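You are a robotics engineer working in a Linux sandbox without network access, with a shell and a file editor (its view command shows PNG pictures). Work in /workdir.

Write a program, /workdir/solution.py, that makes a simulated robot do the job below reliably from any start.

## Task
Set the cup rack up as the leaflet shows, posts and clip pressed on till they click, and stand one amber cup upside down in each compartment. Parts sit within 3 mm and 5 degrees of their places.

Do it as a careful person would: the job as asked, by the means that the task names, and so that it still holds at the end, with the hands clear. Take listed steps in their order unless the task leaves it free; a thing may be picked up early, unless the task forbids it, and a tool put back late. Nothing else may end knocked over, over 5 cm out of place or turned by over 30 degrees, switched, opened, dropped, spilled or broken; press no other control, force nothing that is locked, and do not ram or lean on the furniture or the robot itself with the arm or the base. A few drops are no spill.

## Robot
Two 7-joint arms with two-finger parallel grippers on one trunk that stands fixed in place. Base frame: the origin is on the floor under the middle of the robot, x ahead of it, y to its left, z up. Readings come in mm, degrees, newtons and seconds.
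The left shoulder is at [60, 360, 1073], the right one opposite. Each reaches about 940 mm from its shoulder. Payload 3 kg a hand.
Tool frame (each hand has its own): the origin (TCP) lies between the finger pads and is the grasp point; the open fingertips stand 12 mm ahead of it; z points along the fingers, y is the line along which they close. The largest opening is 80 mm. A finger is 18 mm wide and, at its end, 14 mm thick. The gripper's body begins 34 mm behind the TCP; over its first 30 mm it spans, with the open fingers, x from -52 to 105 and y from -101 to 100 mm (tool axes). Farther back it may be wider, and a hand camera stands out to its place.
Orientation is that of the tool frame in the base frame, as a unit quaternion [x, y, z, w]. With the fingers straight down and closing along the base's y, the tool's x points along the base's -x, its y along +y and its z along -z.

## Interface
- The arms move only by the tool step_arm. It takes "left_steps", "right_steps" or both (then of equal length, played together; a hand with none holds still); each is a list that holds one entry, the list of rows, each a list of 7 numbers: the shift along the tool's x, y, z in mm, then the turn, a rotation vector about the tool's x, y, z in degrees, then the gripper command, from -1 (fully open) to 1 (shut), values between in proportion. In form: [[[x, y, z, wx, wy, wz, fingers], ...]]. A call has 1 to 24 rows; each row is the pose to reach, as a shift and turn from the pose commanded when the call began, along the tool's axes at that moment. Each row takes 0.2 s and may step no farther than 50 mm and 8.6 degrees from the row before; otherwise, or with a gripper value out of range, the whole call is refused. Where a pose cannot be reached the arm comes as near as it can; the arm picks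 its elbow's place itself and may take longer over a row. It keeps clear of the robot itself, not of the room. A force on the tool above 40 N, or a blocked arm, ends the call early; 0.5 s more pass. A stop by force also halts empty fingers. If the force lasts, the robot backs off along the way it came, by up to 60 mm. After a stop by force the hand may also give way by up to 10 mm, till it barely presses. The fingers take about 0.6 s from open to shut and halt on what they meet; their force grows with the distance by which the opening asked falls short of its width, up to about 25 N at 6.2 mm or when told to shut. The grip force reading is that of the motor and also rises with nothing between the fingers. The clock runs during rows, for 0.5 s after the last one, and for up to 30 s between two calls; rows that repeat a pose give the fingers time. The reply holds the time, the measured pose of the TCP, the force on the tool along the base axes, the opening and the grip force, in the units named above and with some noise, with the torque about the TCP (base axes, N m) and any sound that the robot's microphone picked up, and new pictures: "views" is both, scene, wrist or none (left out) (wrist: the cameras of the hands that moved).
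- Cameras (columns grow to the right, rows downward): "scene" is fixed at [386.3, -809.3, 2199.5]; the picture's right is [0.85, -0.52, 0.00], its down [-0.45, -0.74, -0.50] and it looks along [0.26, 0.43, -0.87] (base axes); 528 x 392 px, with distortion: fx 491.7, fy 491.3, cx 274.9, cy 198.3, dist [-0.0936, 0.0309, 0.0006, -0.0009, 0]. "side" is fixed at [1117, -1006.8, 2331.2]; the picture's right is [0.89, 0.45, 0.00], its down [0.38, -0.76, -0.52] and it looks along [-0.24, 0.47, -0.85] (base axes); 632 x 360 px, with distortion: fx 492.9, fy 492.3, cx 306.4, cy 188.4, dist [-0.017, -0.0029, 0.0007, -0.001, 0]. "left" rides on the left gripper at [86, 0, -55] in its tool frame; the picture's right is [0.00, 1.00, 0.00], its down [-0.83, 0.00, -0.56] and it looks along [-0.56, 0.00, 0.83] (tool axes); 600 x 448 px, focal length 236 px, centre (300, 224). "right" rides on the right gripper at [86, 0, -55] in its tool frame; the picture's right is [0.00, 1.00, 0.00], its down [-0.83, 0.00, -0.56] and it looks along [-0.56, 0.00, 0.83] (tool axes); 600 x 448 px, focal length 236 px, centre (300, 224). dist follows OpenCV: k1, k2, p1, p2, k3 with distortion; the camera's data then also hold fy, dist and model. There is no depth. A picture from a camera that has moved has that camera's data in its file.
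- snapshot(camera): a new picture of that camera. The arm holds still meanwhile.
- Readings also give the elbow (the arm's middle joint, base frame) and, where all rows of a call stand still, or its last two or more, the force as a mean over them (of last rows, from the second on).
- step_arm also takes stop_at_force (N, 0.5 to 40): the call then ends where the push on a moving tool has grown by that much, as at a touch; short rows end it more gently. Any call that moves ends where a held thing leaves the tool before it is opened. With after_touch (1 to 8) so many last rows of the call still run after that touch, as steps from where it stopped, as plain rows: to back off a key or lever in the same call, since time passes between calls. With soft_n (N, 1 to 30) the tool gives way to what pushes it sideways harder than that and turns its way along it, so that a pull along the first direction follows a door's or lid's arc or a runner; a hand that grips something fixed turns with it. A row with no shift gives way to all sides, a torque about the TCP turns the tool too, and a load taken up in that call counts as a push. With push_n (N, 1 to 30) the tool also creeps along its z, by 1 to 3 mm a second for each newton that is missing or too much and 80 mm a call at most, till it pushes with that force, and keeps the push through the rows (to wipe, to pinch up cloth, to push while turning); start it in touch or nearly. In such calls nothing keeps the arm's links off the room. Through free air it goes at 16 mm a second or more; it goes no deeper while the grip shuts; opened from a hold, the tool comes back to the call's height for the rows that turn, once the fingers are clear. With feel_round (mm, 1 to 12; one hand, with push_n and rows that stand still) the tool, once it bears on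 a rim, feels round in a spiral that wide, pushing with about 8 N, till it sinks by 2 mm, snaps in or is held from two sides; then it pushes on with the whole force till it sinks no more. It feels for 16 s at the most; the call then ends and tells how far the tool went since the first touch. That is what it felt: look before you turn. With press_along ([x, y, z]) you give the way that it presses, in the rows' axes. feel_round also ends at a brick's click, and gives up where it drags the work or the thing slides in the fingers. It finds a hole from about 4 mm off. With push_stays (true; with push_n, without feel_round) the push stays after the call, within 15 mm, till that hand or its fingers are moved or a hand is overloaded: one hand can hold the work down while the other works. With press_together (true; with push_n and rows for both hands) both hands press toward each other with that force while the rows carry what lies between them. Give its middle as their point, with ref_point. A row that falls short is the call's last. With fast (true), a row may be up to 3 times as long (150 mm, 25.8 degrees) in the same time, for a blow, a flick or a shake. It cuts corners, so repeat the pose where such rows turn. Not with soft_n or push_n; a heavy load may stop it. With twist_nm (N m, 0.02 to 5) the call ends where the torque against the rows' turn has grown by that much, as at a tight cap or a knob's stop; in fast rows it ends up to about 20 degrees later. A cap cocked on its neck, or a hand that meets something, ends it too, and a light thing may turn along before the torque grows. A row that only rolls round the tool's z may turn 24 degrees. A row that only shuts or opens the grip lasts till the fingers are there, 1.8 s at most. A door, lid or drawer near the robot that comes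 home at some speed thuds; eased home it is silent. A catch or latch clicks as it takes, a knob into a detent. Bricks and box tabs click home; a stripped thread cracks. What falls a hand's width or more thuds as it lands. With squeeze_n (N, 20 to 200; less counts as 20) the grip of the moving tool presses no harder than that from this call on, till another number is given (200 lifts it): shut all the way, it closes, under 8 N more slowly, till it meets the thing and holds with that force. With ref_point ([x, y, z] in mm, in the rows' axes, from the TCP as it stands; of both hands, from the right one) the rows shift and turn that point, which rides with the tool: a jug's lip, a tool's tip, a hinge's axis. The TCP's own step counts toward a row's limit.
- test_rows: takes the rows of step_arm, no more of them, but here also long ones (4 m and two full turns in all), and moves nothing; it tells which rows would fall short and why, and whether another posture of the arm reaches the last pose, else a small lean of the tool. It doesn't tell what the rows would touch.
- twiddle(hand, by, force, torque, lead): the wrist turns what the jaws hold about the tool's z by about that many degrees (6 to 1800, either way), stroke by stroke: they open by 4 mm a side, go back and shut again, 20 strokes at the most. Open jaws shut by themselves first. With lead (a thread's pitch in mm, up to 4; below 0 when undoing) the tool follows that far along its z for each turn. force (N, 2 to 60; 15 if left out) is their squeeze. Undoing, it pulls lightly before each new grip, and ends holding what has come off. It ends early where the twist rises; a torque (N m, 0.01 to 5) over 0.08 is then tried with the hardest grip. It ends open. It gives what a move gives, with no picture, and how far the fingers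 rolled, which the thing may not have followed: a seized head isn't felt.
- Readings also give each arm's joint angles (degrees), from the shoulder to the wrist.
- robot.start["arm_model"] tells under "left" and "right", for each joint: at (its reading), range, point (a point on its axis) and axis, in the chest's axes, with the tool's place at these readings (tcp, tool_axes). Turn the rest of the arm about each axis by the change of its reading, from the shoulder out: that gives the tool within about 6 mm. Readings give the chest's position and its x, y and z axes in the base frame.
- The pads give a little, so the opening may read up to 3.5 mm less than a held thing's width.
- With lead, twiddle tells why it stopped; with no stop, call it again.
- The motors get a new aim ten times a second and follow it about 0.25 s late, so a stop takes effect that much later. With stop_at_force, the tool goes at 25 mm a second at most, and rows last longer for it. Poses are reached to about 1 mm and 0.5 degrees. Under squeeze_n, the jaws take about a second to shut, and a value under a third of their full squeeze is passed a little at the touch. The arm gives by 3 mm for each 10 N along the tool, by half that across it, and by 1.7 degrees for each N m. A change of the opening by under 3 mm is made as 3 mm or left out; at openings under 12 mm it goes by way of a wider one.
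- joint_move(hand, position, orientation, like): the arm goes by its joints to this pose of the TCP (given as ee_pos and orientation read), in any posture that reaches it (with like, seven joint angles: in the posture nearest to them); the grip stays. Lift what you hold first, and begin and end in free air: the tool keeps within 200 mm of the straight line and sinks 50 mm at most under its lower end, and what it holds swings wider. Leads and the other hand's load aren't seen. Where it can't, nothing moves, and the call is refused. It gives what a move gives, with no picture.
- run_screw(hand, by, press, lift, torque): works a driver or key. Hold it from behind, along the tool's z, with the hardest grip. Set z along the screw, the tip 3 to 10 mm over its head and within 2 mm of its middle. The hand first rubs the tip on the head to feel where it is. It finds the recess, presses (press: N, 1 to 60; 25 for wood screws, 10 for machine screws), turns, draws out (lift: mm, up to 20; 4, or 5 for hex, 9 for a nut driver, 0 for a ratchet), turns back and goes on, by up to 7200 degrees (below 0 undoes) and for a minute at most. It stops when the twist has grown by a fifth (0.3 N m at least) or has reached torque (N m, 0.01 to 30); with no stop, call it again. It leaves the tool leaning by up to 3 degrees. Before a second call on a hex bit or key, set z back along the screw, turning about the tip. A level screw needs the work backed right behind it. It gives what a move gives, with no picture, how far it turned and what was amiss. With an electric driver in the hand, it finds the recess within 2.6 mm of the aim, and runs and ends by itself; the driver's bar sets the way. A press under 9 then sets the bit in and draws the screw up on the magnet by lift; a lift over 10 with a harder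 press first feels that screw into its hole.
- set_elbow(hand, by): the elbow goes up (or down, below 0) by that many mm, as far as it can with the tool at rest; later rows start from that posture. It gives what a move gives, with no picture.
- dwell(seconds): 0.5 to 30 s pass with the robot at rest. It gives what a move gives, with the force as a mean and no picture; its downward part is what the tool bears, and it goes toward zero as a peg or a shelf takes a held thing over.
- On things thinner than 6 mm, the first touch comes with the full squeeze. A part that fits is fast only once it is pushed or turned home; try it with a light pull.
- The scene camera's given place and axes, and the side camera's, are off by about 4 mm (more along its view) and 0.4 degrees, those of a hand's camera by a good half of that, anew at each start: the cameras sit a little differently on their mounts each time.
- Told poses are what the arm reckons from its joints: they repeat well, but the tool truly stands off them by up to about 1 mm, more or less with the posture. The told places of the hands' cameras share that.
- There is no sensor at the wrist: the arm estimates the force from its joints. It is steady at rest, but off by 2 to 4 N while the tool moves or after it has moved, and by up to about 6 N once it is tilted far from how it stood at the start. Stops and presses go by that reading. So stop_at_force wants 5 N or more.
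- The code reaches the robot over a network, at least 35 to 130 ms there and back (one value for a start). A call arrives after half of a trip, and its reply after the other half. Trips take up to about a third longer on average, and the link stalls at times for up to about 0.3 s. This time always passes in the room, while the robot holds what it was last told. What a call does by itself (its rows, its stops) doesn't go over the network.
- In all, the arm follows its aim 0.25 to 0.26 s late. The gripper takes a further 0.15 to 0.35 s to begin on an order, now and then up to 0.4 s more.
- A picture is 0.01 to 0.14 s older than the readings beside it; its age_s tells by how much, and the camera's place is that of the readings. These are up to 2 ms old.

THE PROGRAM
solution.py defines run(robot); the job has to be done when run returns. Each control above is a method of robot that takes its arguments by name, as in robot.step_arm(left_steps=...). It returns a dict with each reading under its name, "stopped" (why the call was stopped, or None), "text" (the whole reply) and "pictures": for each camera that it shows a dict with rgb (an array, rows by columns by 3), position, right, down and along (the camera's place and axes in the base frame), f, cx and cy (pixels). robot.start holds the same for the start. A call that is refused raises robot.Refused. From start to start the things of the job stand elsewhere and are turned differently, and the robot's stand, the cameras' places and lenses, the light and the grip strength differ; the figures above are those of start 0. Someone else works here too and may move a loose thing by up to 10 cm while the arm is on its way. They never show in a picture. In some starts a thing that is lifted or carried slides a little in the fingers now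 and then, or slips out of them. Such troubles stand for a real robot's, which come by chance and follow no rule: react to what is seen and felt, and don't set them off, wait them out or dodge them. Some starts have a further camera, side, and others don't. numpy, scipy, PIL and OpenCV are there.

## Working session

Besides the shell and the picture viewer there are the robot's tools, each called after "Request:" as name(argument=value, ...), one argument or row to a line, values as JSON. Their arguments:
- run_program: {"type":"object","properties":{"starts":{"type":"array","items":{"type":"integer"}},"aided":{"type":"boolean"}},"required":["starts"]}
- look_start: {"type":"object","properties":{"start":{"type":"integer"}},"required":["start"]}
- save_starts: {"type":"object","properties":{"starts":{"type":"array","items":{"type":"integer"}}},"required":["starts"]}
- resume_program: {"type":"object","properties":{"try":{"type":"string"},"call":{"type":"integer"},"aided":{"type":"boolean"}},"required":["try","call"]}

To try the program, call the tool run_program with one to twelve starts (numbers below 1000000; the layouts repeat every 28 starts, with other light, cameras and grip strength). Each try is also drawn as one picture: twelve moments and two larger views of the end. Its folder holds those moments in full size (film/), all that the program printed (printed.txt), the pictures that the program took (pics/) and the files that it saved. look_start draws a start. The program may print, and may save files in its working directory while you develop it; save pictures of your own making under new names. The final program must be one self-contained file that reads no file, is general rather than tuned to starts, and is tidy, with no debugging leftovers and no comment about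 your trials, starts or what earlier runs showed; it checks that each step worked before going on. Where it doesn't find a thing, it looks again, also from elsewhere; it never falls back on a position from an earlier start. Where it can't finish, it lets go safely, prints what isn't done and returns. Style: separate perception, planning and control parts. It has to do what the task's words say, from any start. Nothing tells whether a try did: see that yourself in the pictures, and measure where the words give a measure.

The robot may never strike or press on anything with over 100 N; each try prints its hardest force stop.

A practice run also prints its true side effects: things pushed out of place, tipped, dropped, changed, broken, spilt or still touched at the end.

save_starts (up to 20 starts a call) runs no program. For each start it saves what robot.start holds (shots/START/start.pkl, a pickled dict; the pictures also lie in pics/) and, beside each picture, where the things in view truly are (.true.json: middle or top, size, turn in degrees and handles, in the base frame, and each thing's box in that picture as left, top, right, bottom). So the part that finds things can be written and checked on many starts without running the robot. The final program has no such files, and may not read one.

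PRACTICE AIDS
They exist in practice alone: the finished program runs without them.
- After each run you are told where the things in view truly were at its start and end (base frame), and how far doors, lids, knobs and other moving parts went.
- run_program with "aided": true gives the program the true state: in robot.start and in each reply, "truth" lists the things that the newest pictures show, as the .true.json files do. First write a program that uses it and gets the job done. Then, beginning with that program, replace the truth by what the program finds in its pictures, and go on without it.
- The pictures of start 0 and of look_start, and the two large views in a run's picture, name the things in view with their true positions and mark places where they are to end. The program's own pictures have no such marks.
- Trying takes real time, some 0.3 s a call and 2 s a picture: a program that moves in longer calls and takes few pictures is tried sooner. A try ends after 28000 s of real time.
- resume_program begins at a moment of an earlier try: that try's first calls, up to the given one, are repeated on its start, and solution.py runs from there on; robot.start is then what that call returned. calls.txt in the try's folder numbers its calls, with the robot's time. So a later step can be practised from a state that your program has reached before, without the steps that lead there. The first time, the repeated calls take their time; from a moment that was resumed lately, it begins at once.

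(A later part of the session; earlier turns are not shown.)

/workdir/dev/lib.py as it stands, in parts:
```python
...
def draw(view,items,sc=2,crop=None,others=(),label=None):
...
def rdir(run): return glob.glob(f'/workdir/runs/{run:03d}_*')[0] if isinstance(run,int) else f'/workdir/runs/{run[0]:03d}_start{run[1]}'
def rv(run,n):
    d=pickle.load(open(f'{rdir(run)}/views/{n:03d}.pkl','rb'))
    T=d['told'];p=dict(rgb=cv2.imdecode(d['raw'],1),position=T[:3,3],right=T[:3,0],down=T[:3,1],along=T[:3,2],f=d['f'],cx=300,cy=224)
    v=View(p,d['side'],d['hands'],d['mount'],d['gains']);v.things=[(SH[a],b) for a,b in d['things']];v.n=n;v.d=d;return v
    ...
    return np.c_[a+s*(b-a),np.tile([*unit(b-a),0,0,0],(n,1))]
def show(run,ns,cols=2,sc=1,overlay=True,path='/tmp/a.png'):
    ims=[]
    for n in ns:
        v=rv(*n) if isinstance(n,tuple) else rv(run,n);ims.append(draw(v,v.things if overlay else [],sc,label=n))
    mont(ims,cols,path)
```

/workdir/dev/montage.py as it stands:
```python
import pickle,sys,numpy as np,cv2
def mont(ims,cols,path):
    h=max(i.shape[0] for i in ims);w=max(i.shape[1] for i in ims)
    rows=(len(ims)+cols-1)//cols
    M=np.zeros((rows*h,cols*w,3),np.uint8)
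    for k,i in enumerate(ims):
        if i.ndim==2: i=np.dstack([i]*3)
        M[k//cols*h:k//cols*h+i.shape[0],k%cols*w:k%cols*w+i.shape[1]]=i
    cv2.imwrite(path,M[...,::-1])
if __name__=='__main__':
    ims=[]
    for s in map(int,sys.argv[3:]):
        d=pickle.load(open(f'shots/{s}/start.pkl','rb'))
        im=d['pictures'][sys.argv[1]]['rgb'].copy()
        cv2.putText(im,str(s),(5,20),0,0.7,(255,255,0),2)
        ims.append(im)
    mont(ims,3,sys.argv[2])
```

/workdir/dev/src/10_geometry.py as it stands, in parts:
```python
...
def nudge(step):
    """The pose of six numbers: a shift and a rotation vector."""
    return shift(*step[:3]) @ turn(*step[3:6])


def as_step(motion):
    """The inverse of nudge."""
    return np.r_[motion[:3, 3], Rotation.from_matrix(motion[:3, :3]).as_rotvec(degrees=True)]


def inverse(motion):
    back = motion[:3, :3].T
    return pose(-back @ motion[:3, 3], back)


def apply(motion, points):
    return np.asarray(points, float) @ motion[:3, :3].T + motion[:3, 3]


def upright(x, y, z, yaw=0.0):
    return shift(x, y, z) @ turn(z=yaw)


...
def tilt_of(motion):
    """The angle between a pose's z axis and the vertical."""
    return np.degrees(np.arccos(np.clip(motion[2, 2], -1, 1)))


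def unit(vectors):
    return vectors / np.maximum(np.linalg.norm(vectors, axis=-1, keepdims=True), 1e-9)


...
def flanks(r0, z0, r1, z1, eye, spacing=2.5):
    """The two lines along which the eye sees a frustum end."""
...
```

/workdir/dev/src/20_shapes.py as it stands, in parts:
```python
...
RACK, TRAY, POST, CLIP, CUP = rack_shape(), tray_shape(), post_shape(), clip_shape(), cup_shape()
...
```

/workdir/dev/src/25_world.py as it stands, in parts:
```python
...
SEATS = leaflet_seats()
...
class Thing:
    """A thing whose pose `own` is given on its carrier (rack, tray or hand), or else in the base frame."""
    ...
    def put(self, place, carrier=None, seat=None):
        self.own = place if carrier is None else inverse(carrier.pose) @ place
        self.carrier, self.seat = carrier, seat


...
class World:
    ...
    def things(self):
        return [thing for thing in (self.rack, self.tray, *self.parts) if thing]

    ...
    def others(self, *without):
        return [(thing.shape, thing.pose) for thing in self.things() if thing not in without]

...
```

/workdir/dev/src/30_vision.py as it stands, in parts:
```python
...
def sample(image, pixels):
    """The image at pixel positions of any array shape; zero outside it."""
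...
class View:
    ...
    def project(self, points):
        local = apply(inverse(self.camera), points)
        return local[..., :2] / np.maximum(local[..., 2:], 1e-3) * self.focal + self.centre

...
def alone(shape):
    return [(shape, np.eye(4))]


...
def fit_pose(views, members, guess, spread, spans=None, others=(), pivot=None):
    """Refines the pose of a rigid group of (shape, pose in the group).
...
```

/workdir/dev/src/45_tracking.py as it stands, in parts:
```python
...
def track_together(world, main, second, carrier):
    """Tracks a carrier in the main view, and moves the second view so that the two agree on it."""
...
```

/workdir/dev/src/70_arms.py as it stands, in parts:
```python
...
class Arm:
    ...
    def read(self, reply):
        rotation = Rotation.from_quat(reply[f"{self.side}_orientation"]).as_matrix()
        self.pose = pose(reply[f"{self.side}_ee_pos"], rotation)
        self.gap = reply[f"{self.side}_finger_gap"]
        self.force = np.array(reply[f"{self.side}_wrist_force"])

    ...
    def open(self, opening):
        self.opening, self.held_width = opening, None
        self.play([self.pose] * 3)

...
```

Request:
run_program(
  starts=[4,5,6,7],
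  aided=true,
)

```text
start 4: the program ran to its end; ended at 748 s after 386 calls; force stops 0; side effects: none; picture: runs/010_start4/film.png
truly, at the start (base frame, mm): cup rack middle [783.0, -132.0, 771.0], turned -86.0 degrees; long divider middle [736.0, 225.0, 770.0], turned -98.0 degrees; long divider middle [784.0, 219.0, 770.0], turned -98.0 degrees; short divider middle [831.0, 212.0, 770.0], turned -98.0 degrees; short divider middle [879.0, 205.0, 770.0], turned -98.0 degrees; amber cup middle [855.0, -336.0, 796.0], turned -90.0 degrees; amber cup middle [855.0, -420.0, 796.0], turned -90.0 degrees; amber cup middle [855.0, -504.0, 796.0], turned -90.0 degrees; amber cup middle [775.0, -336.0, 796.0], turned -90.0 degrees; amber cup middle [775.0, -420.0, 796.0], turned -90.0 degrees; amber cup middle [775.0, -504.0, 796.0], turned -90.0 degrees; amber cup middle [695.0, -336.0, 796.0], turned -90.0 degrees; amber cup middle [695.0, -420.0, 796.0], turned -90.0 degrees; amber cup middle [695.0, -504.0, 796.0], turned -90.0 degrees; stacking post middle [691.0, 345.0, 778.0], turned -98.0 degrees; stacking post middle [684.0, 295.0, 778.0], turned -98.0 degrees
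truly, at the end (base frame, mm): cup rack middle [781.0, -121.0, 771.0], turned -89.0 degrees; long divider middle [817.0, -120.0, 768.0], turned -89.0 degrees; long divider middle [745.0, -121.0, 768.0], turned -89.0 degrees; short divider middle [782.0, -164.0, 768.0], turned -179.0 degrees; short divider middle [780.0, -78.0, 768.0], turned -179.0 degrees; amber cup middle [707.0, -122.0, 792.0], turned -73.0 degrees; amber cup middle [705.0, -36.0, 792.0], turned -59.0 degrees; amber cup middle [710.0, -209.0, 792.0], turned -59.0 degrees; amber cup middle [777.0, -34.0, 792.0], turned -59.0 degrees; amber cup middle [780.0, -121.0, 792.0], turned -74.0 degrees; amber cup middle [852.0, -33.0, 792.0], turned -59.0 degrees; amber cup middle [853.0, -121.0, 792.0], turned -75.0 degrees; amber cup middle [783.0, -206.0, 792.0], turned -74.0 degrees; amber cup middle [856.0, -206.0, 792.0], turned -60.0 degrees; stacking post middle [679.0, -248.0, 821.0], turned -147.0 degrees; stacking post middle [673.0, 2.0, 821.0], turned -119.0 degrees
near middle cup: the cup is not where it was
near middle cup: the cup does not sit right
pushing the rack back: the right arm fell short
looking again: the right arm fell short
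looking again: the right arm fell short
looking again: the right arm fell short
withdrawing the hands: the right arm fell short
withdrawing the hands: the right arm fell short
withdrawing the hands: the right arm fell short
withdrawing the hands: the right arm fell short
withdrawing the hands: the right arm fell short
withdrawing the hands: the right arm fell short
The rack is set up and filled.
calls 386 wall 1027

start 5: the program ran to its end; ended at 672 s after 334 calls; force stops 0; side effects: none; picture: runs/010_start5/film.png
truly, at the start (base frame, mm): cup rack middle [773.0, -122.0, 771.0], turned -87.0 degrees; long divider middle [750.0, 193.0, 770.0], turned -91.0 degrees; long divider middle [798.0, 192.0, 770.0], turned -91.0 degrees; short divider middle [846.0, 191.0, 770.0], turned -91.0 degrees; short divider middle [894.0, 189.0, 770.0], turned -91.0 degrees; amber cup middle [870.0, -341.0, 796.0], turned -96.0 degrees; amber cup middle [861.0, -425.0, 796.0], turned -96.0 degrees; amber cup middle [852.0, -508.0, 796.0], turned -96.0 degrees; amber cup middle [791.0, -333.0, 796.0], turned -96.0 degrees; amber cup middle [782.0, -416.0, 796.0], turned -96.0 degrees; amber cup middle [773.0, -500.0, 796.0], turned -96.0 degrees; amber cup middle [711.0, -324.0, 796.0], turned -96.0 degrees; amber cup middle [702.0, -408.0, 796.0], turned -96.0 degrees; amber cup middle [693.0, -491.0, 796.0], turned -96.0 degrees; stacking post middle [691.0, 307.0, 778.0], turned -91.0 degrees; stacking post middle [690.0, 257.0, 778.0], turned -91.0 degrees
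truly, at the end (base frame, mm): cup rack middle [772.0, -123.0, 771.0], turned -90.0 degrees; long divider middle [809.0, -123.0, 768.0], turned -90.0 degrees; long divider middle [736.0, -123.0, 768.0], turned -90.0 degrees; short divider middle [772.0, -166.0, 768.0], turned -180.0 degrees; short divider middle [773.0, -80.0, 768.0], turned 180.0 degrees; amber cup middle [700.0, -123.0, 792.0], turned -81.0 degrees; amber cup middle [700.0, -36.0, 792.0], turned -126.0 degrees; amber cup middle [700.0, -209.0, 792.0], turned -66.0 degrees; amber cup middle [772.0, -209.0, 792.0], turned -81.0 degrees; amber cup middle [773.0, -37.0, 792.0], turned -82.0 degrees; amber cup middle [772.0, -123.0, 792.0], turned -51.0 degrees; amber cup middle [845.0, -37.0, 792.0], turned -82.0 degrees; amber cup middle [845.0, -123.0, 792.0], turned -82.0 degrees; amber cup middle [847.0, -210.0, 792.0], turned -66.0 degrees; stacking post middle [667.0, -248.0, 821.0], turned -135.0 degrees; stacking post middle [667.0, 2.0, 821.0], turned -120.0 degrees
The rack is set up and filled.
calls 334 wall 909

start 6: the program ran to its end; ended at 774 s after 397 calls; force stops 0; side effects: none; picture: runs/010_start6/film.png
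truly, at the start (base frame, mm): cup rack middle [775.0, -127.0, 771.0], turned -93.0 degrees; long divider middle [769.0, 184.0, 770.0], turned -88.0 degrees; long divider middle [817.0, 186.0, 770.0], turned -88.0 degrees; short divider middle [865.0, 188.0, 770.0], turned -88.0 degrees; short divider middle [913.0, 190.0, 770.0], turned -88.0 degrees; amber cup middle [855.0, -336.0, 796.0], turned -90.0 degrees; amber cup middle [855.0, -420.0, 796.0], turned -90.0 degrees; amber cup middle [855.0, -504.0, 796.0], turned -90.0 degrees; amber cup middle [775.0, -336.0, 796.0], turned -90.0 degrees; amber cup middle [775.0, -420.0, 796.0], turned -90.0 degrees; amber cup middle [775.0, -504.0, 796.0], turned -90.0 degrees; amber cup middle [695.0, -336.0, 796.0], turned -90.0 degrees; amber cup middle [695.0, -420.0, 796.0], turned -90.0 degrees; amber cup middle [695.0, -504.0, 796.0], turned -90.0 degrees; stacking post middle [703.0, 294.0, 778.0], turned -88.0 degrees; stacking post middle [705.0, 244.0, 778.0], turned -88.0 degrees
truly, at the end (base frame, mm): cup rack middle [774.0, -124.0, 771.0], turned -90.0 degrees; long divider middle [810.0, -124.0, 768.0], turned -90.0 degrees; long divider middle [737.0, -124.0, 768.0], turned -90.0 degrees; short divider middle [774.0, -167.0, 768.0], turned 180.0 degrees; short divider middle [774.0, -81.0, 768.0], turned 180.0 degrees; amber cup middle [700.0, -38.0, 792.0], turned -75.0 degrees; amber cup middle [701.0, -124.0, 792.0], turned -60.0 degrees; amber cup middle [700.0, -211.0, 792.0], turned -60.0 degrees; amber cup middle [770.0, -211.0, 792.0], turned -75.0 degrees; amber cup middle [774.0, -37.0, 792.0], turned -60.0 degrees; amber cup middle [848.0, -39.0, 792.0], turned -60.0 degrees; amber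 cup middle [847.0, -124.0, 792.0], turned -75.0 degrees; amber cup middle [846.0, -210.0, 792.0], turned -75.0 degrees; amber cup middle [772.0, -124.0, 792.0], turned -45.0 degrees; stacking post middle [668.0, -249.0, 821.0], turned -135.0 degrees; stacking post middle [669.0, 1.0, 821.0], turned -105.0 degrees
far right cup: the cup does not sit right
middle right cup: the cup does not sit right
pushing the rack back: the right arm fell short
looking again: the right arm fell short
looking again: the right arm fell short
looking again: the right arm fell short
withdrawing the hands: the right arm fell short
withdrawing the hands: the right arm fell short
withdrawing the hands: the right arm fell short
withdrawing the hands: the right arm fell short
withdrawing the hands: the right arm fell short
withdrawing the hands: the right arm fell short
The rack is set up and filled.
calls 397 wall 1041

start 7: the program ran to its end; ended at 875 s after 425 calls; force stops 0; side effects: none; picture: runs/010_start7/film.png
truly, at the start (base frame, mm): cup rack middle [771.0, -128.0, 771.0], turned -93.0 degrees; long divider middle [737.0, 218.0, 770.0], turned -99.0 degrees; long divider middle [785.0, 210.0, 770.0], turned -99.0 degrees; short divider middle [832.0, 203.0, 770.0], turned -99.0 degrees; short divider middle [880.0, 195.0, 770.0], turned -99.0 degrees; amber cup middle [855.0, -336.0, 796.0], turned -90.0 degrees; amber cup middle [855.0, -420.0, 796.0], turned -90.0 degrees; amber cup middle [855.0, -504.0, 796.0], turned -90.0 degrees; amber cup middle [775.0, -336.0, 796.0], turned -90.0 degrees; amber cup middle [775.0, -420.0, 796.0], turned -90.0 degrees; amber cup middle [775.0, -504.0, 796.0], turned -90.0 degrees; amber cup middle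 [695.0, -336.0, 796.0], turned -90.0 degrees; amber cup middle [695.0, -420.0, 796.0], turned -90.0 degrees; amber cup middle [695.0, -504.0, 796.0], turned -90.0 degrees; stacking post middle [694.0, 338.0, 778.0], turned -99.0 degrees; stacking post middle [686.0, 289.0, 778.0], turned -99.0 degrees
truly, at the end (base frame, mm): cup rack middle [769.0, -122.0, 771.0], turned -90.0 degrees; long divider middle [806.0, -122.0, 768.0], turned -90.0 degrees; long divider middle [733.0, -122.0, 768.0], turned -90.0 degrees; short divider middle [769.0, -166.0, 768.0], turned 180.0 degrees; short divider middle [769.0, -79.0, 768.0], turned 180.0 degrees; amber cup middle [696.0, -122.0, 792.0], turned -75.0 degrees; amber cup middle [695.0, -36.0, 792.0], turned -60.0 degrees; amber cup middle [696.0, -209.0, 792.0], turned -61.0 degrees; amber cup middle [767.0, -123.0, 792.0], turned -75.0 degrees; amber cup middle [769.0, -36.0, 792.0], turned -60.0 degrees; amber cup middle [843.0, -35.0, 792.0], turned -60.0 degrees; amber cup middle [842.0, -124.0, 792.0], turned -76.0 degrees; amber cup middle [767.0, -208.0, 792.0], turned -75.0 degrees; amber cup middle [842.0, -210.0, 792.0], turned -60.0 degrees; stacking post middle [664.0, -247.0, 821.0], turned -150.0 degrees; stacking post middle [664.0, 3.0, 821.0], turned -120.0 degrees
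middle middle cup: the cup does not sit right
middle middle cup: the cup does not sit right
middle right cup: the cup does not sit right
The rack is set up and filled.
calls 425 wall 1132
```

```bash
cd /workdir/runs; grep -A9 -m1 "== pushing the rack" 010_start6/log.txt | cut -c1-1500; grep TEXT 010_start6/log.txt | sed -n 2p | cut -c1-700; grep -h "sits\|OFF" 010_start[4567]/log.txt | awk '{$1=$1};1' | cut -c1-70 | sed 's/divider/div/' | pr -2 -t -w 150 | head -70
```

```text
== pushing the rack back
#384 t755 w1017 stand_by/go R [ 557.7 -122.5  867.2] g 80.0 F [-0.1 -1.  -1.2]  
#385 look R attempt/push
    ok rack [ 696.7 -124.5  739.5] -0.1 d [-0.6 -0.6  0.2 -0.1  0.1  0.1] s 0.45 1421 c 1.0 0.38
#386 t760 w1020 lower_fingers/feel R [ 557.5 -124.3  798.7] g 80.0 F [ 0.8 -0.3 -0.7]  
#387 t764 w1034 push/feel R [ 644.1 -123.9  796.6] g 80.0 F [-4.1  0.3 -1.1]  
#388 t766 w1036 attempt/push R [ 635.3 -124.6  855. ] g 80.0 F [ 0.7  1.  -1.9]  
TROUBLE the right arm fell short
TEXT "time: 766.1\nleft_ee_pos: [622.0, -85.9, 1045.7]\nleft_orientation: [0.235, 0.969, 0.019, -0.074]\nleft_wrist_force: [-0.1, 1.6, 0.7]\nleft_wrist_torque: [-0.25, 0.14, -0.2]\nleft_finger_gap: 80.0\nleft_gripper_force: 0.1\nleft_joint angles: [35.6, 40.7, 3.9, 60.8, -0.9, 87.2, 11.7]\nleft_elbow: [274.9, 198.8, 1259.1]\nright_ee_pos: [635.3, -124.6, 855.0]\nright_orientation: [0.002, 0.966, -0.003, 0.258]\nright_wrist_force: [0.7, 1.0, -1.9]\nright_wrist_torque: [-0.15, -0.08, -0.3]\nright_finger_gap: 80.0\nright_gripper_force: 0.2\nright_joint angles: [-0.9, 29.1, 20.0, 119.9, -81.3, 17.2, 90.7]\nright_elbow: [281.9, -335.1, 1310.9]\nright hand out of reach, approached as far as the arm can: row 7 (row 7: the arm would meet the other arm; short by 12.0 mm and 0.0 degrees)\nright joints allow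 a turn about the tool's z of: [30.0, -300.0]\nchest position: [0.1, 0.1, 1073.1]\nchest axes: [[1.0, 0.0, 0.0], [0.0, 1.0, 0.0], [0.0, 0.0, 1.0]]\nhead pan, tilt: [-6.7, 41.5]"
== looking again
TEXT "time: 766.9\nleft_ee_pos: [622.1, -85.8, 1045.7]\nleft_orientation: [0.235, 0.969, 0.019, -0.074]\nleft_wrist_force: [-0.1, 1.6, 0.7]\nleft_wrist_torque: [-0.25, 0.15, -0.2]\nleft_finger_gap: 80.0\nleft_gripper_force: 0.1\nleft_joint angles: [35.6, 40.7, 3.9, 60.8, -0.9, 87.2, 11.7]\nleft_elbow: [274.9, 198.8, 1259.1]\nright_ee_pos: [635.3, -124.4, 854.9]\nright_orientation: [0.001, 0.966, -0.003, 0.258]\nright_wrist_force: [0.7, 0.9, -2.0]\nright_wrist_torque: [-0.15, -0.09, -0.29]\nright_finger_gap: 80.0\nright_gripper_force: 0.1\nright_joint angles: [-0.9, 29.2, 20.0, 119.9, -81.3, 17.2, 90.8]\nright_elbow: [281.9, -335.1, 1310.9]\nright hand out of reach, approached as far as the a
sits far long div [-0.2 0.2 0.4] [-0.1 0.2 -0. ]			   sits left short div [0.1 0.2 0.4] [-0. 0.3 0. ]
sits near long div [ 0. -0.1 0.2] [ 0. 0.6 -0. ]			   sits far right post [-0. 0.4 -0.1] [ 0.4 0.5 -0. ]
sits right short div [-0.6 -1.2 -0. ] [-0.4 -1.4 -0.1]			   sits far left post [ 0.1 0.2 -0.1] [ 0.4 0.1 -0. ]
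sits left short div [-0.7 0.9 0.5] [-0.4 1.2 0. ]			   sits near left post [-0.3 0.5 0.9] [ 0.1 0. -0. ]
sits far right post [-0.2 0.1 -0.6] [-0.7 0.8 0. ]			   sits near right post [-0.1 -0.5 0.3] [-0.3 -0.6 -0. ]
sits far left post [-0.4 0.1 -0.3] [-0.4 0.7 0. ]			   sits clip [0. 0.3 0.1] [0.1 0.2 0. ]
sits near left post [-0.2 -0. -0.2] [-0.5 0.4 0. ]			   sits far left cup [ 0.8 -0.5 -0.5] [-0.2 -0.2 -0. ]
sits near right post [-0.1 -0.1 0.8] [-0.2 0.1 0. ]			   sits far middle cup [ 0.8 0.7 -0.8] [-0.1 0.1 0. ]
sits clip [-0.1 0.1 0.4] [0.2 0.3 0. ]					   OFF far right cup [-5.1 0.1 -0.4] [ 0.1 0.1 -0. ]
sits far left cup [-0.1 -0.7 -0.5] [-0.4 0.1 0. ]			   sits far right cup [-1. 0.2 -0.5] [-0.3 0.4 0. ]
sits far middle cup [-1. -1.8 -1.2] [-0.3 0.2 0. ]			   sits middle left cup [-0.3 0.4 -0.1] [-0.2 -0.1 -0. ]
sits far right cup [ 0. -0.9 -0.3] [-0.5 0.6 0. ]			   sits middle middle cup [-1.2 -0.3 0.4] [-0.4 -0.2 -0. ]
sits middle left cup [-1.7 0. -0.9] [ 0.2 0.4 -0. ]			   OFF middle right cup [-2.2 -0.5 -0.3] [-0.3 -0.1 -0. ]
sits middle middle cup [-0.1 -0.1 -0.1] [-0.2 -0.4 -0. ]		   sits middle right cup [-1.1 0.1 -0.9] [ 0.1 -0.7 0. ]
sits middle right cup [ 0.4 1.3 -0.1] [ 0.2 0.4 -0. ]			   sits near left cup [-0.3 -1. -0.3] [-0.2 -0.5 -0. ]
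sits near left cup [ 0.9 -0.5 -0. ] [-0.8 -0.9 -0. ]			   sits near middle cup [ 1.6 1. -0.7] [ 0.1 -0.8 0. ]
OFF near middle cup [-2.2 -0.4 -0.1] [-0.3 -0.2 -0. ]			   sits near right cup [ 1.9 0.1 -0.4] [-0.4 -1.2 -0. ]
sits near middle cup [-0.8 0.4 -0.2] [-0.2 -0.2 -0. ]			   sits near middle cup [ 1.2 0.9 -0.7] [ 0.1 -0.8 0. ]
sits near right cup [ 1. -0. -0.4] [-0.5 -0.7 -0. ]			   sits near left cup [-0.3 -0.9 -0.3] [-0.1 -0.5 -0. ]
sits near left cup [ 1.2 -0.5 -0. ] [-0.8 -0.9 -0. ]			   sits far left cup [ 0.6 -0.2 -0.3] [-0.3 -0.2 -0. ]
sits near right cup [ 1.1 0.6 -0.3] [-0.5 -0.6 -0. ]			   sits far middle cup [ 0.7 0. -0.7] [-0.1 0.1 0. ]
sits far left cup [-0.6 -0.5 -0.4] [-0.4 0.1 0. ]			   sits far right cup [-0.4 -0.2 -0.7] [-0.3 0.4 0. ]
sits far middle cup [-1.2 -2.5 -1.1] [-0.3 0.2 0. ]			   sits near right cup [ 1.4 0.6 -0.4] [-0.3 -1.2 -0. ]
sits far right cup [ 0.5 -1.6 -0.5] [-0.4 0.6 0. ]			   sits middle left cup [-0.3 0.6 -0.2] [-0.3 -0. -0. ]
sits middle left cup [-2.1 -0.1 -0.8] [ 0.2 0.5 -0. ]			   sits middle middle cup [-0.6 -1.4 0.4] [-0.3 -0.2 -0. ]
sits middle middle cup [ 1.2 -1.3 -0.2] [-0.1 -0.4 -0. ]		   sits middle right cup [-2. -0.4 -0.9] [ 0.1 -0.7 0. ]
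sits middle right cup [ 1.1 2. -0. ] [ 0.2 0.4 -0. ]			   sits far long div [-0.1 -0.2 0.3] [-0.1 0.1 -0. ]
sits near middle cup [-0.9 0.6 -0.2] [-0.1 -0.2 -0. ]			   sits near long div [ 0.1 -0.7 0.2] [-0.1 0.1 -0. ]
sits far long div [0. 0.6 0.2] [ 0.1 -0.1 -0.1]				   sits right short div [-0.5 -1.5 0.1] [-0.6 -1.7 -0.1]
sits near long div [-0. -0.4 0.3] [0. 0.6 0. ]				   sits left short div [0.3 0.8 0.5] [-0.1 1.1 0.1]
sits right short div [-0.8 1. 0.4] [-0.1 1.3 0. ]			   sits far right post [ 0.1 -0. -0.2] [-0.2 0.2 0. ]
sits left short div [ 0.7 0.3 -0. ] [ 0. 0.7 -0.1]			   sits far left post [-0.3 0.2 -0.3] [-0.3 0.6 0. ]
sits far right post [-0.1 0.4 -0.1] [ 0.5 0.3 -0. ]			   sits near left post [-0.6 0.1 -0.3] [-0.6 0.8 0. ]
sits far left post [ 0.1 0.4 -0.1] [ 0.5 -0.3 0. ]			   sits near right post [-0.2 0. 0.8] [ 0.1 -0.2 0. ]
sits near left post [ 0.4 -0. -0.1] [ 0.4 -0.5 0. ]			   sits clip [-0.2 0.2 0.1] [ 0.9 0.7 -0.1]
sits near right post [-0.1 -0.7 0.1] [-0.5 -0.7 -0. ]			   sits far left cup [ 0.2 0.2 -0.3] [-0.1 -0. -0. ]
sits clip [ 0. 0. -0.4] [-0.4 0.1 -0.1]					   sits far middle cup [ 0.3 -1.7 -0.4] [-0.6 -0.2 -0. ]
sits far left cup [ 0.2 -0.1 -0.4] [-0.1 -0.2 -0. ]			   sits far right cup [-0. -0.7 -0.2] [ 0.1 -0.2 0. ]
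sits far middle cup [-0.2 0. -0.6] [ 0.1 -0.1 0. ]			   sits middle left cup [ 0.4 -0.7 -0.1] [-0.7 -0.1 -0. ]
sits far right cup [ 1.1 -0.3 -0.8] [-0.3 -0. -0. ]			   OFF middle middle cup [-3.2 0.5 -0.1] [-0.2 0. 0. ]
sits middle left cup [ 0.6 -0.3 -0.7] [-0.1 -0. -0. ]			   OFF middle middle cup [-2.3 -1.2 -0.2] [-0.3 0.3 0. ]
sits middle middle cup [ 0.1 -0.1 -0.6] [ 0. 0.2 -0. ]			   sits middle middle cup [-1.6 -1.2 -0.3] [-0.2 -0. -0. ]
sits middle right cup [-0.1 0.2 -0.4] [-0.1 0.2 0. ]			   OFF middle right cup [-1.8 -2.8 -0.1] [ 0. 0. -0.]
sits near left cup [1.4 0.1 0.1] [-0. -0.8 -0. ]			   OFF middle right cup [-0.2 -3. -2.4] [-0.1 0. 0. ]
sits near middle cup [ 2. -0.2 -0.1] [-0.3 -1. -0. ]			   sits middle right cup [-1.6 -0.1 -0.4] [-0.3 0.2 0. ]
sits near right cup [ 1.4 0.1 -0.4] [-0.7 -0.6 -0. ]			   sits near left cup [-0. -0.6 -0. ] [-0.6 -0.5 -0. ]
sits near left cup [ 1.1 -0.1 0.2] [-0. -0.6 -0. ]			   sits near middle cup [ 1. -0.4 -0.2] [-0.4 -0.6 -0. ]
sits far left cup [-0.2 -0.2 -0.1] [-0.1 -0.2 -0. ]			   sits near right cup [ 0.7 -0.6 -0.4] [-0.2 -0.4 -0. ]
sits near middle cup [ 2.4 -0.1 -0.4] [-0.3 -1. -0. ]			   sits near left cup [ 0.7 -1.1 -0.1] [-0.6 -0.4 -0. ]
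sits far middle cup [-0.2 -0.3 -0.7] [ 0.1 -0.1 0. ]			   sits far left cup [ 0.2 0.5 -0.2] [-0.2 0. 0. ]
sits far right cup [ 1.9 -0.9 -0.9] [-0.2 0. 0. ]			   sits near middle cup [1.4 0.5 0. ] [-0.3 -0.6 -0. ]
sits middle left cup [ 1. -0.6 -0.7] [-0. 0. 0.]			   OFF far middle cup [ 0.8 -2.8 -0.5] [-0.5 -0.1 -0. ]
sits middle middle cup [ 0.2 -0.5 -0.5] [ 0.1 0.2 -0. ]			   sits near right cup [ 0.1 -0.3 -0.4] [-0.2 -0.4 -0. ]
sits near right cup [ 1.8 0.3 -0.6] [-0.6 -0.6 -0. ]			   sits far right cup [ 0.1 -0.9 -0.2] [ 0.1 -0.2 0. ]
sits middle right cup [ 0.3 0.4 -0.5] [-0. 0.2 0. ]			   sits middle left cup [ 0.9 -1.2 -0.3] [-0.6 -0.1 -0. ]
sits far long div [ 1.1 -0.5 0.3] [-0. -1.4 0. ]			   sits middle middle cup [-1.5 -0.9 -0.4] [-0.2 0. 0. ]
sits near long div [0.7 0.2 0.3] [ 0. -1. 0.1]				   sits middle right cup [-0.8 0.4 -0.5] [-0.2 0.2 0. ]
sits right short div [ 0.2 0. -0.3] [-0.3 0.2 0. ]			   sits far middle cup [ 0.3 -2.2 -0.6] [-0.5 -0.1 -0. ]
```

View /workdir/runs/010_start5/film.png

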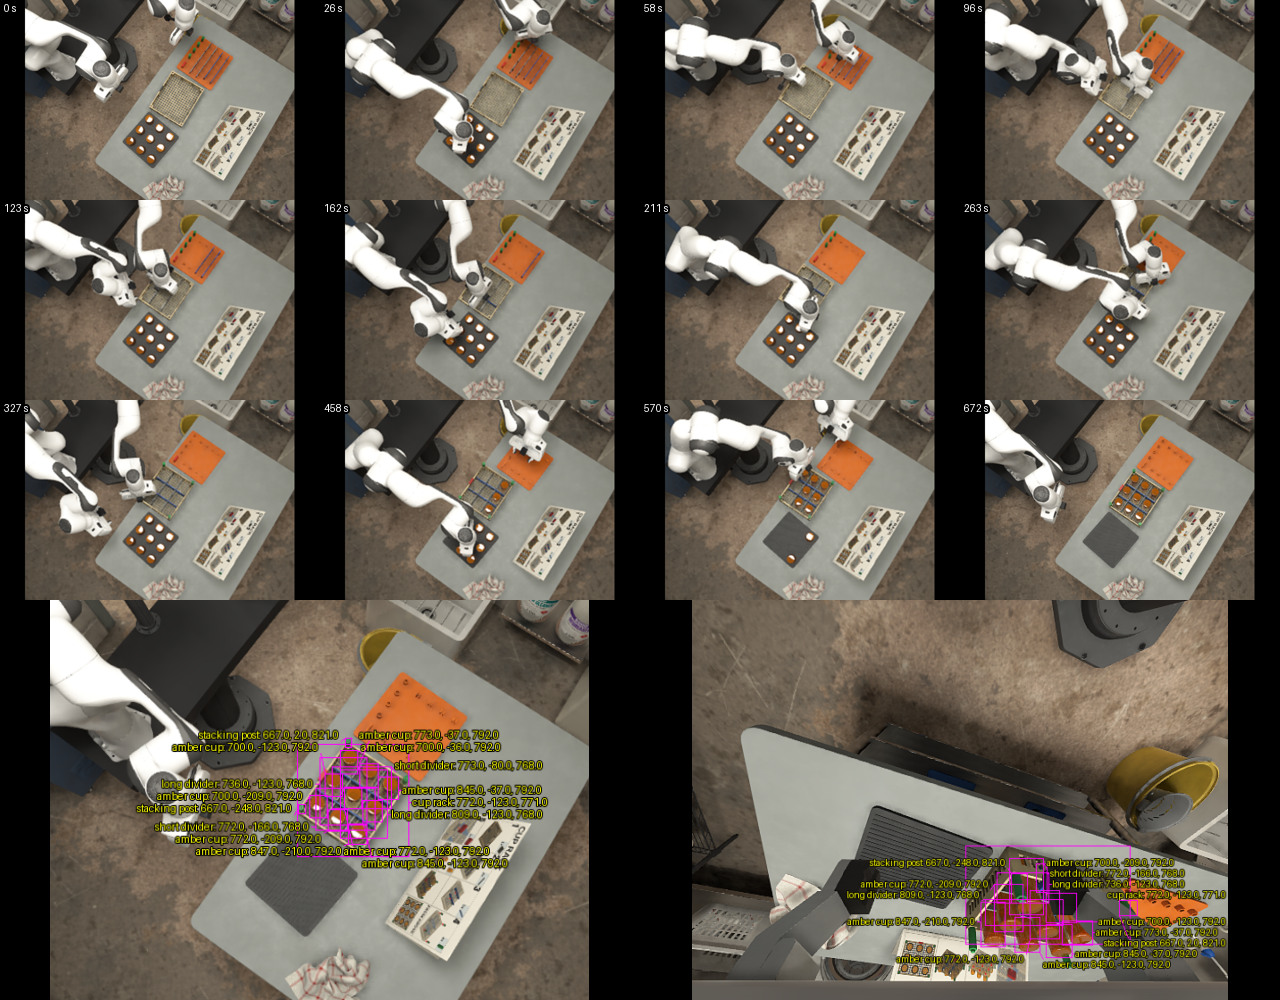

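```bash
cd /workdir/dev; cat > t5.py <<'E'
from lib import *
import re
def tpose(t): return upright(*t['centre'][:2],t['foot_top_z'][0],(t['yaw']+180)%180-90)
run=int(sys.argv[1])
for s in map(int,sys.argv[2:]):
    L=open(f'../runs/{run:03d}_start{s}/log.txt').read()
    for blk in L.split('\n== ')[1:]:
        name=blk.split('\n')[0]
        if not name.endswith(' cup'): continue
        seat=[x for x in SEATS if x.name==name][0];out=[]
        for m in re.finditer(r'#(\d+) look . (\w+)/both_views\n#.*\n.*rack.*\n.*rack.*\n +\w+ cup \[(.*?)\].* s ([\d.]+)',blk):
            n=int(m[1]);vs=[rv((run,s),n+k) for k in(0,1)];T=vs[0].d['truth']+vs[1].d['truth']
            R=tpose([t for t in T if t['name']=='cup rack'][0]);S=(R@seat.place)[:3,3]
            c=min([t for t in T if t['name']=='amber cup'],key=lambda t:np.hypot(*(t['centre']-S)[:2]))
            out.append(f"{m[2][:3]} true {np.round((c['centre']-S)[:2],1)} tilt {c['tilt']} tcp {np.round((vs[0].tool[:3,3]-S)[:2],1)} lean {180-tilt_of(vs[0].tool):.1f} s {m[4]}")
        e=re.search(r'(sits|OFF) .* cup (\[.*?\])',blk)
        print(s,name[:-4],' | '.join(out),'est',e and e[2])
E
python3 t5.py 10 6 7 | tr -s ' '; sed -n '/== far right cup/,/TROUBLE/p' ../runs/010_start6/log.txt | head -24 | cut -c1-150
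```

```text
6 far left ins true [ 0.9 -0.4] tilt 0 tcp [1.3 0.2] lean 0.3 s 0.26 | att true [ 0.9 -0.4] tilt 0 tcp [ 1. -0.8] lean 0.2 s 0.36 est [ 0.8 -0.5 -0.5]
6 far middle ins true [-1.1 1. ] tilt 0 tcp [-2.1 0.3] lean 0.3 s 0.23 | att true [0.9 1. ] tilt 0 tcp [-0.5 1.3] lean 1.6 s 0.32 est [ 0.8 0.7 -0.8]
6 far right ins true [-0.1 0.4] tilt 0 tcp [-1.4 0.4] lean 0.4 s 0.25 | ins true [-2.1 -0.6] tilt 3 tcp [-1. 0.4] lean 2.9 s 0.26 | att true [-5.1 0.4] tilt 0 tcp [-1.3 0. ] lean 3.1 s 0.37 est [-5.1 0.1 -0.4]
6 far right ins true [-0.1 -0.6] tilt 1 tcp [-0.9 -0.4] lean 0.3 s 0.23 | att true [-1.1 0.4] tilt 0 tcp [-1.4 0.8] lean 1.1 s 0.36 est [-1. 0.2 -0.5]
6 middle left ins true [-1. 1.6] tilt 0 tcp [-2.7 1.4] lean 0.3 s 0.28 | att true [0. 0.6] tilt 0 tcp [-1.9 -0.2] lean 0.3 s 0.31 est [-0.3 0.4 -0.1]
6 middle middle ins true [-1. 2.] tilt 0 tcp [-0.8 2.2] lean 0.3 s 0.29 | att true [-1. 0.] tilt 0 tcp [-1.7 0.2] lean 0.3 s 0.27 est [-1.2 -0.3 0.4]
6 middle right ins true [0. 0.4] tilt 0 tcp [-1.4 -0.2] lean 0.5 s 0.31 | att true [-3. 0.4] tilt 0 tcp [-1.7 0. ] lean 2.0 s 0.31 est [-2.2 -0.5 -0.3]
6 middle right ins true [0. 0.4] tilt 1 tcp [-0.2 0.1] lean 0.2 s 0.32 | att true [-3. -0.6] tilt 0 tcp [-2.4 -0.3] lean 0.9 s 0.3 est [-1.1 0.1 -0.9]
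6 near left ins true [-2.9 -0.4] tilt 1 tcp [-2.1 -0.6] lean 5.0 s 0.27 | att true [-0.9 -0.4] tilt 0 tcp [0.6 0.2] lean 4.1 s 0.33 est [-0.3 -1. -0.3]
6 near middle ins true [-0.9 0. ] tilt 1 tcp [-1.4 0.3] lean 4.6 s 0.27 | att true [0.1 1. ] tilt 0 tcp [-0.7 0.9] lean 4.1 s 0.33 est [ 1.6 1. -0.7]
6 near right ins true [-0.9 1.4] tilt 1 tcp [-1.5 1. ] lean 10.0 s 0.27 | att true [ 0.1 -0.6] tilt 0 tcp [-0.7 -0.1] lean 9.2 s 0.32 est [ 1.9 0.1 -0.4]
7 far left ins true [-0.1 0.6] tilt 0 tcp [0.2 0.4] lean 0.5 s 0.22 | att true [0.9 0.6] tilt 0 tcp [1. 0.6] lean 0.4 s 0.32 est [ 0.2 0.2 -0.3]
7 far middle ins true [-0.1 0. ] tilt 0 tcp [0.1 0. ] lean 0.1 s 0.22 | ins true [-1.1 -3. ] tilt 4 tcp [ 0. -0.1] lean 4.1 s 0.21 | att true [-0.1 -1. ] tilt 0 tcp [1.4 2.1] lean 2.5 s 0.29 est [ 0.3 -1.7 -0.4]
7 far right ins true [0.9 0.4] tilt 0 tcp [ 1. -0.1] lean 0.4 s 0.23 | att true [ 0.9 -0.6] tilt 0 tcp [1.7 1.1] lean 1.4 s 0.31 est [-0. -0.7 -0.2]
7 middle left ins true [0. 0.6] tilt 0 tcp [0.8 0.7] lean 0.4 s 0.24 | att true [ 0. -0.4] tilt 0 tcp [ 0.8 -0. ] lean 1.1 s 0.28 est [ 0.4 -0.7 -0.1]
7 middle middle ins true [ 1. -1.] tilt 0 tcp [ 1.2 -0.4] lean 0.1 s 0.25 | att true [-3. 1.] tilt 0 tcp [0.6 1.2] lean 2.3 s 0.3 est [-3.2 0.5 -0.1]
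7 middle middle ins true [0. 0.] tilt 0 tcp [0.2 0.3] lean 0.3 s 0.26 | att true [-2. -1.] tilt 0 tcp [ 1. -0.1] lean 2.0 s 0.33 est [-2.3 -1.2 -0.2]
7 middle middle ins true [1. 0.] tilt 0 tcp [0.9 0. ] lean 0.4 s 0.26 | ins true [-1. -1.] tilt 3 tcp [0.5 0.1] lean 2.7 s 0.25 | att true [-2. -1.] tilt 0 tcp [-0.7 -0.7] lean 0.7 s 0.3 est [-1.6 -1.2 -0.3]
7 middle right ins true [ 1. -0.6] tilt 0 tcp [ 1.8 -0.1] lean 0.2 s 0.3 | ins true [-1. -1.6] tilt 3 tcp [1.4 0.2] lean 3.4 s 0.32 | att true [-1. -2.6] tilt 0 tcp [1.9 0.4] lean 3.0 s 0.35 est [-1.8 -2.8 -0.1]
7 middle right ins true [ 0. -0.6] tilt 0 tcp [0.1 0.1] lean 0.2 s 0.29 | att true [-1. 0.4] tilt 0 tcp [1.4 0.9] lean 1.2 s 0.31 est [-1.6 -0.1 -0.4]
7 near left ins true [-1.9 -0.4] tilt 0 tcp [-1. -0.] lean 10.4 s 0.28 | att true [-0.9 -0.4] tilt 0 tcp [0.5 0.3] lean 9.2 s 0.3 est [-0. -0.6 -0. ]
7 near middle ins true [-1.9 -1. ] tilt 1 tcp [-0.4 -0.4] lean 5.3 s 0.25 | att true [0.1 0. ] tilt 0 tcp [2.1 0.4] lean 5.7 s 0.31 est [ 1. -0.4 -0.2]
7 near right ins true [0.1 0.4] tilt 0 tcp [0.6 0.6] lean 10.2 s 0.2 | att true [ 1.1 -0.6] tilt 0 tcp [2.5 0.5] lean 8.5 s 0.34 est [ 0.7 -0.6 -0.4]
== far right cup
   plan right cost 0.86 lean 0.18 roll -9.59 -11.99 spare 168.97 80.25 cpu 0.28
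#219 t423 w580 take/go R [ 693.7 -420.5  881.9] g 62.0 F [0.9 1.9 0.5]  
#220 look R fetch/take
    ok cup [ 694.  -419.9  749.1] -0.0 d [-0.2  0.2  0.5 -0.1  0.  -0. ] s 0.36 152 c 0.6 1.0
#221 t426 w583 lower_fingers/feel R [ 694.2 -419.2  830.9] g 62.0 F [0.9 1.4 1.6]  
#222 t428 w586 grip/open R [ 694.2 -419.3  830.8] g 46.0 F [0.6 1.6 1.5]  
#223 t429 w588 fetch/rise R [ 694.1 -419.3  856.4] g 46.0 F [ 1.1  0.5 -1.7]  
#224 t434 w593 attempt/go R [ 769.7 -210.   892.3] g 46.0 F [0.3 1.2 1.9]  
#225 look R insert/both_views
#226 look L insert/both_views
    ok rack [ 696.3 -124.   739.5] -0.0 d [-0.3  0.3  0.2 -0.2  0.2  0. ] s 0.48 1309 c 1.0 0.23
    ok rack [ 697.6 -123.4  739.6] -0.2 d [ 1.   1.   0.3  0.1 -0.1 -0.2] s 0.52 2034 c 0.85 0.77
    ok cup [ 773.5 -209.5  810.8] 15.2 d [ 0.   0.4 -0.1 -0.7 -3.  -0. ] s 0.25 239 c 0.91 1.0
#227 t436 w598 attempt/insert R [ 770.1 -210.   894.1] g 46.0 F [-0.4  0.3  0.9]  
#228 look R insert/both_views
#229 look L insert/both_views
    ok rack [ 696.3 -124.   739.5] -0.0 d [ 0.   0.   0.2 -0.1  0.2  0. ] s 0.47 1337 c 1.0 0.25
    ok rack [ 697.6 -123.5  739.6] -0.2 d [ 1.3  0.5  0.3  0.1 -0.1 -0.2] s 0.52 2036 c 0.85 0.78
    ok cup [ 769.7 -210.1  812.2] 15.2 d [ 0.3  0.   0.4 -0.   0.1 -0. ] s 0.26 238 c 0.88 1.0
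#230 t442 w607 insert/feel R [ 770.5 -209.7  828. ] g 46.0 F [1.4 0.7 1.2]  19 (right hand): the force on the tool changed by as much as was asked
#231 t444 w609 release/open R [ 769.3 -210.4  828.1] g 56.9 F [0.2 1.4 1. ]  
#232 t446 w611 release/rise R [ 769.8 -210.4  887.7] g 56.9 F [ 1.1  0.9 -1. ]  
#233 look R attempt/both_views
```

```bash
cd /workdir/dev; cat > q.py <<'E'
from lib import *
ims=[]
for s,n in((6,225),(7,None)):
    if n is None:
        import re;n=int(re.search(r'== far middle cup.*?#(\d+) look R insert',open('../runs/010_start7/log.txt').read(),re.S)[1])
    for k in(0,1):
        v=rv((10,s),n+k);i=[t[0] for t in v.d['tags']].index('right');P=v.things[i][1]
        ims.append(draw(v,[(CUP,P)],2.2 if k==0 else 4,(apply(P,(0,0,55)),330,400)))
mont(ims,4,'/tmp/a.png')
E
python3 q.py
```

```text
(no output)
```

View /tmp/a.png

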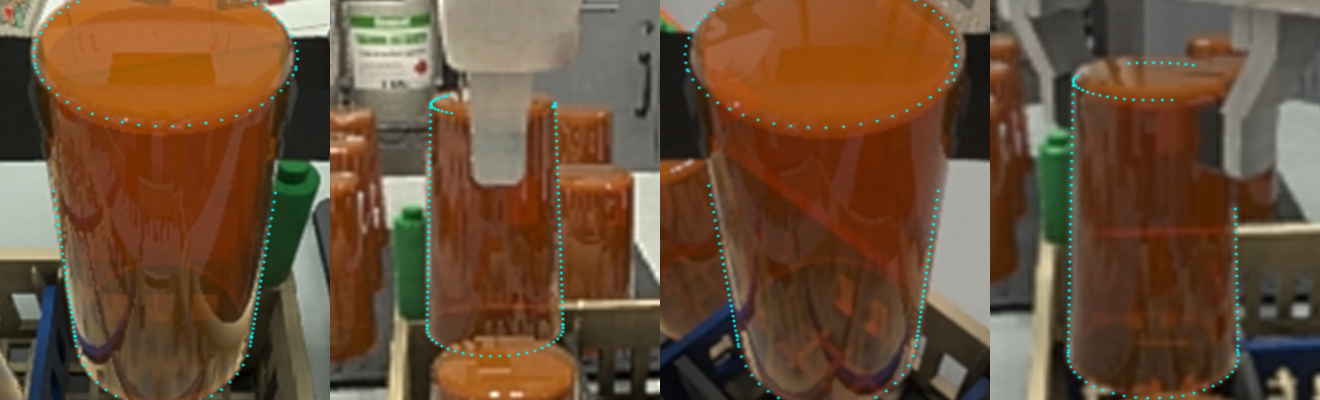

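```bash
cd /workdir/dev; cat >> lib.py <<'E'
import re
def logof(run): return open(f'{rdir(run)}/log.txt').read()
class Hand:
    def __init__(s,side,pose): s.side,s.pose=side,pose
def world_of(v):
    W=World(level=v.d['level']);C={None:None,**{h:Hand(h,v.hands[h][0]) for h in v.hands}}
    for (sh,P),(c,seat) in zip(v.things,v.d['tags']):
        t=Thing(sh,P)
        if sh in(RACK,TRAY): setattr(W,sh.name,t);C[sh.name]=t
        else: t.put(P,C[c],next((x for x in SEATS if x.name==seat),None));W.parts.append(t)
    return W
def held_pairs(runs,word):
    for run in runs:
        for blk in logof(run).split('\n== ')[1:]:
            name=blk.split('\n')[0];m=re.search(r'#(\d+) look . insert/both',blk)
            if name.endswith(word) and m:
                vs=[rv(run,int(m[1])+k) for k in(0,1)];W=world_of(vs[0])
                if track_together(W,*vs,W.rack): yield (run[1],int(m[1]),name),W,vs,[p for p in W.parts if isinstance(p.carrier,Hand)][0]
E
cat > t6.py <<'E'
from lib import *
import lib
D=list(held_pairs([(10,s) for s in(4,5,6,7)],'cup'))
def ev(label,spread,spans,slide=0):
    E=[];S=[];rng=np.random.default_rng(0)
    for key,W,vs,p in D:
        T=p.carrier.pose;g=T@nudge(slide*rng.uniform(-1,1,6)*[2,0,8,0,6,0])@p.own
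        R=[fit_pose(vs,alone(CUP),g,spread,sp,W.others(p),T) for sp in spans];P,f=max(R,key=lambda r:r[1].support)
        e=as_step(inverse(T)@P@inverse(p.own));E.append([np.hypot(*(P-p.pose)[:2,3]),abs(e[2]),abs(e[4]),e[4]]);S.append(f.support)
    E=np.array(E);print(label,'foot,z,tilt,signed mean',E.mean(0),'max',E.max(0),'sup',np.percentile(S,[0,50,100]));return np.array(S),E
if __name__=='__main__':
    a,_=ev('fixed',(.001,)*6,[None]);b,_=ev('tight',(.3,.3,.3,.05,.05,.05),[None]);c,E=ev('free',(4,1,4,1,5,1),[(3,0,3,0,3,0),(14,0,14,0,14,0)])
    print(np.sort(c/b)[-8:])
    ev('free none',(4,1,4,1,5,1),[None]);ev('free3',(4,.01,4,.01,5,.01),[None]);ev('free3 s',(4,.01,4,.01,5,.01),[(3,0,3,0,3,0),(14,0,14,0,14,0)]);ev('free2 s',(.1,.01,4,.01,5,.01),[(0,0,14,0,14,0)])
    b,_=ev('slid tight',(.3,.3,.3,.05,.05,.05),[None],1);c,_=ev('slid free',(4,1,4,1,5,1),[(3,0,3,0,3,0),(14,0,14,0,14,0)],1);print(np.sort(c/b)[:12])
E
python3 t6.py
```

```text
fixed foot,z,tilt,signed mean [ 0.  0.  0. -0.] max [0. 0. 0. 0.] sup [0.06 0.17 0.27]
tight foot,z,tilt,signed mean [ 0.4   0.14  0.   -0.  ] max [1.   0.5  0.02 0.02] sup [0.11 0.21 0.29]
free foot,z,tilt,signed mean [ 1.55  0.89  1.24 -1.1 ] max [6.1  2.59 3.92 1.35] sup [0.19 0.26 0.32]
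[1.44 1.44 1.53 1.55 1.58 1.6  1.82 2.07]
free none foot,z,tilt,signed mean [ 0.97  0.5   0.51 -0.38] max [2.85 1.46 1.4  0.62] sup [0.13 0.24 0.3 ]
free3 foot,z,tilt,signed mean [ 0.82  0.54  0.57 -0.43] max [2.9  1.48 2.1  0.61] sup [0.12 0.21 0.29]
free3 s foot,z,tilt,signed mean [ 1.54  0.98  1.28 -1.09] max [5.88 2.51 4.12 1.32] sup [0.13 0.24 0.3 ]
free2 s foot,z,tilt,signed mean [ 1.65  1.15  1.12 -0.75] max [5.82 4.44 4.06 1.83] sup [0.12 0.22 0.3 ]
slid tight foot,z,tilt,signed mean [3.99 4.79 2.59 0.52] max [10.01  8.05  5.92  5.77] sup [0.05 0.12 0.22]
slid free foot,z,tilt,signed mean [ 2.22  1.01  1.67 -1.02] max [24.15  5.55  9.71  5.92] sup [0.16 0.25 0.31]
[1.17 1.27 1.28 1.29 1.3  1.33 1.38 1.47 1.52 1.54 1.6  1.6 ]
```

```bash
cd /workdir/dev; cat > q.py <<'E'
from t6 import *
def strip(v,P,pts,dirs,s=8):
    o=np.arange(-5,5,1/s);X=pts[:,None]+o[:,None]*dirs[:,None]
    im=sample(v.raw.astype(np.float32),v.project(apply(P,X))).astype(np.uint8);im[::4,len(o)//2]=(0,255,255);return im
rows=[]
for k in(0,1):
    ims=[]
    for key,W,vs,p in D[::3][:14]:
        v=vs[k];P=p.pose;eye=apply(inverse(P),v.eye);F=flanks(*CUP.rounds[0],eye,.4);h=len(F)//2
        for f,fl in((F[:h],-1),(F[h:],1)): ims.append(strip(v,P,f[::-1,:3],unit(f[::-1,:3]*[1,1,0]))[:,::fl])
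        ims.append(np.full((h,6,3),255,np.uint8))
    rows.append(np.hstack(ims))
cv2.imwrite('/tmp/a.png',np.vstack(rows)[...,::-1])
E
python3 q.py
```

```text
(no output)
```

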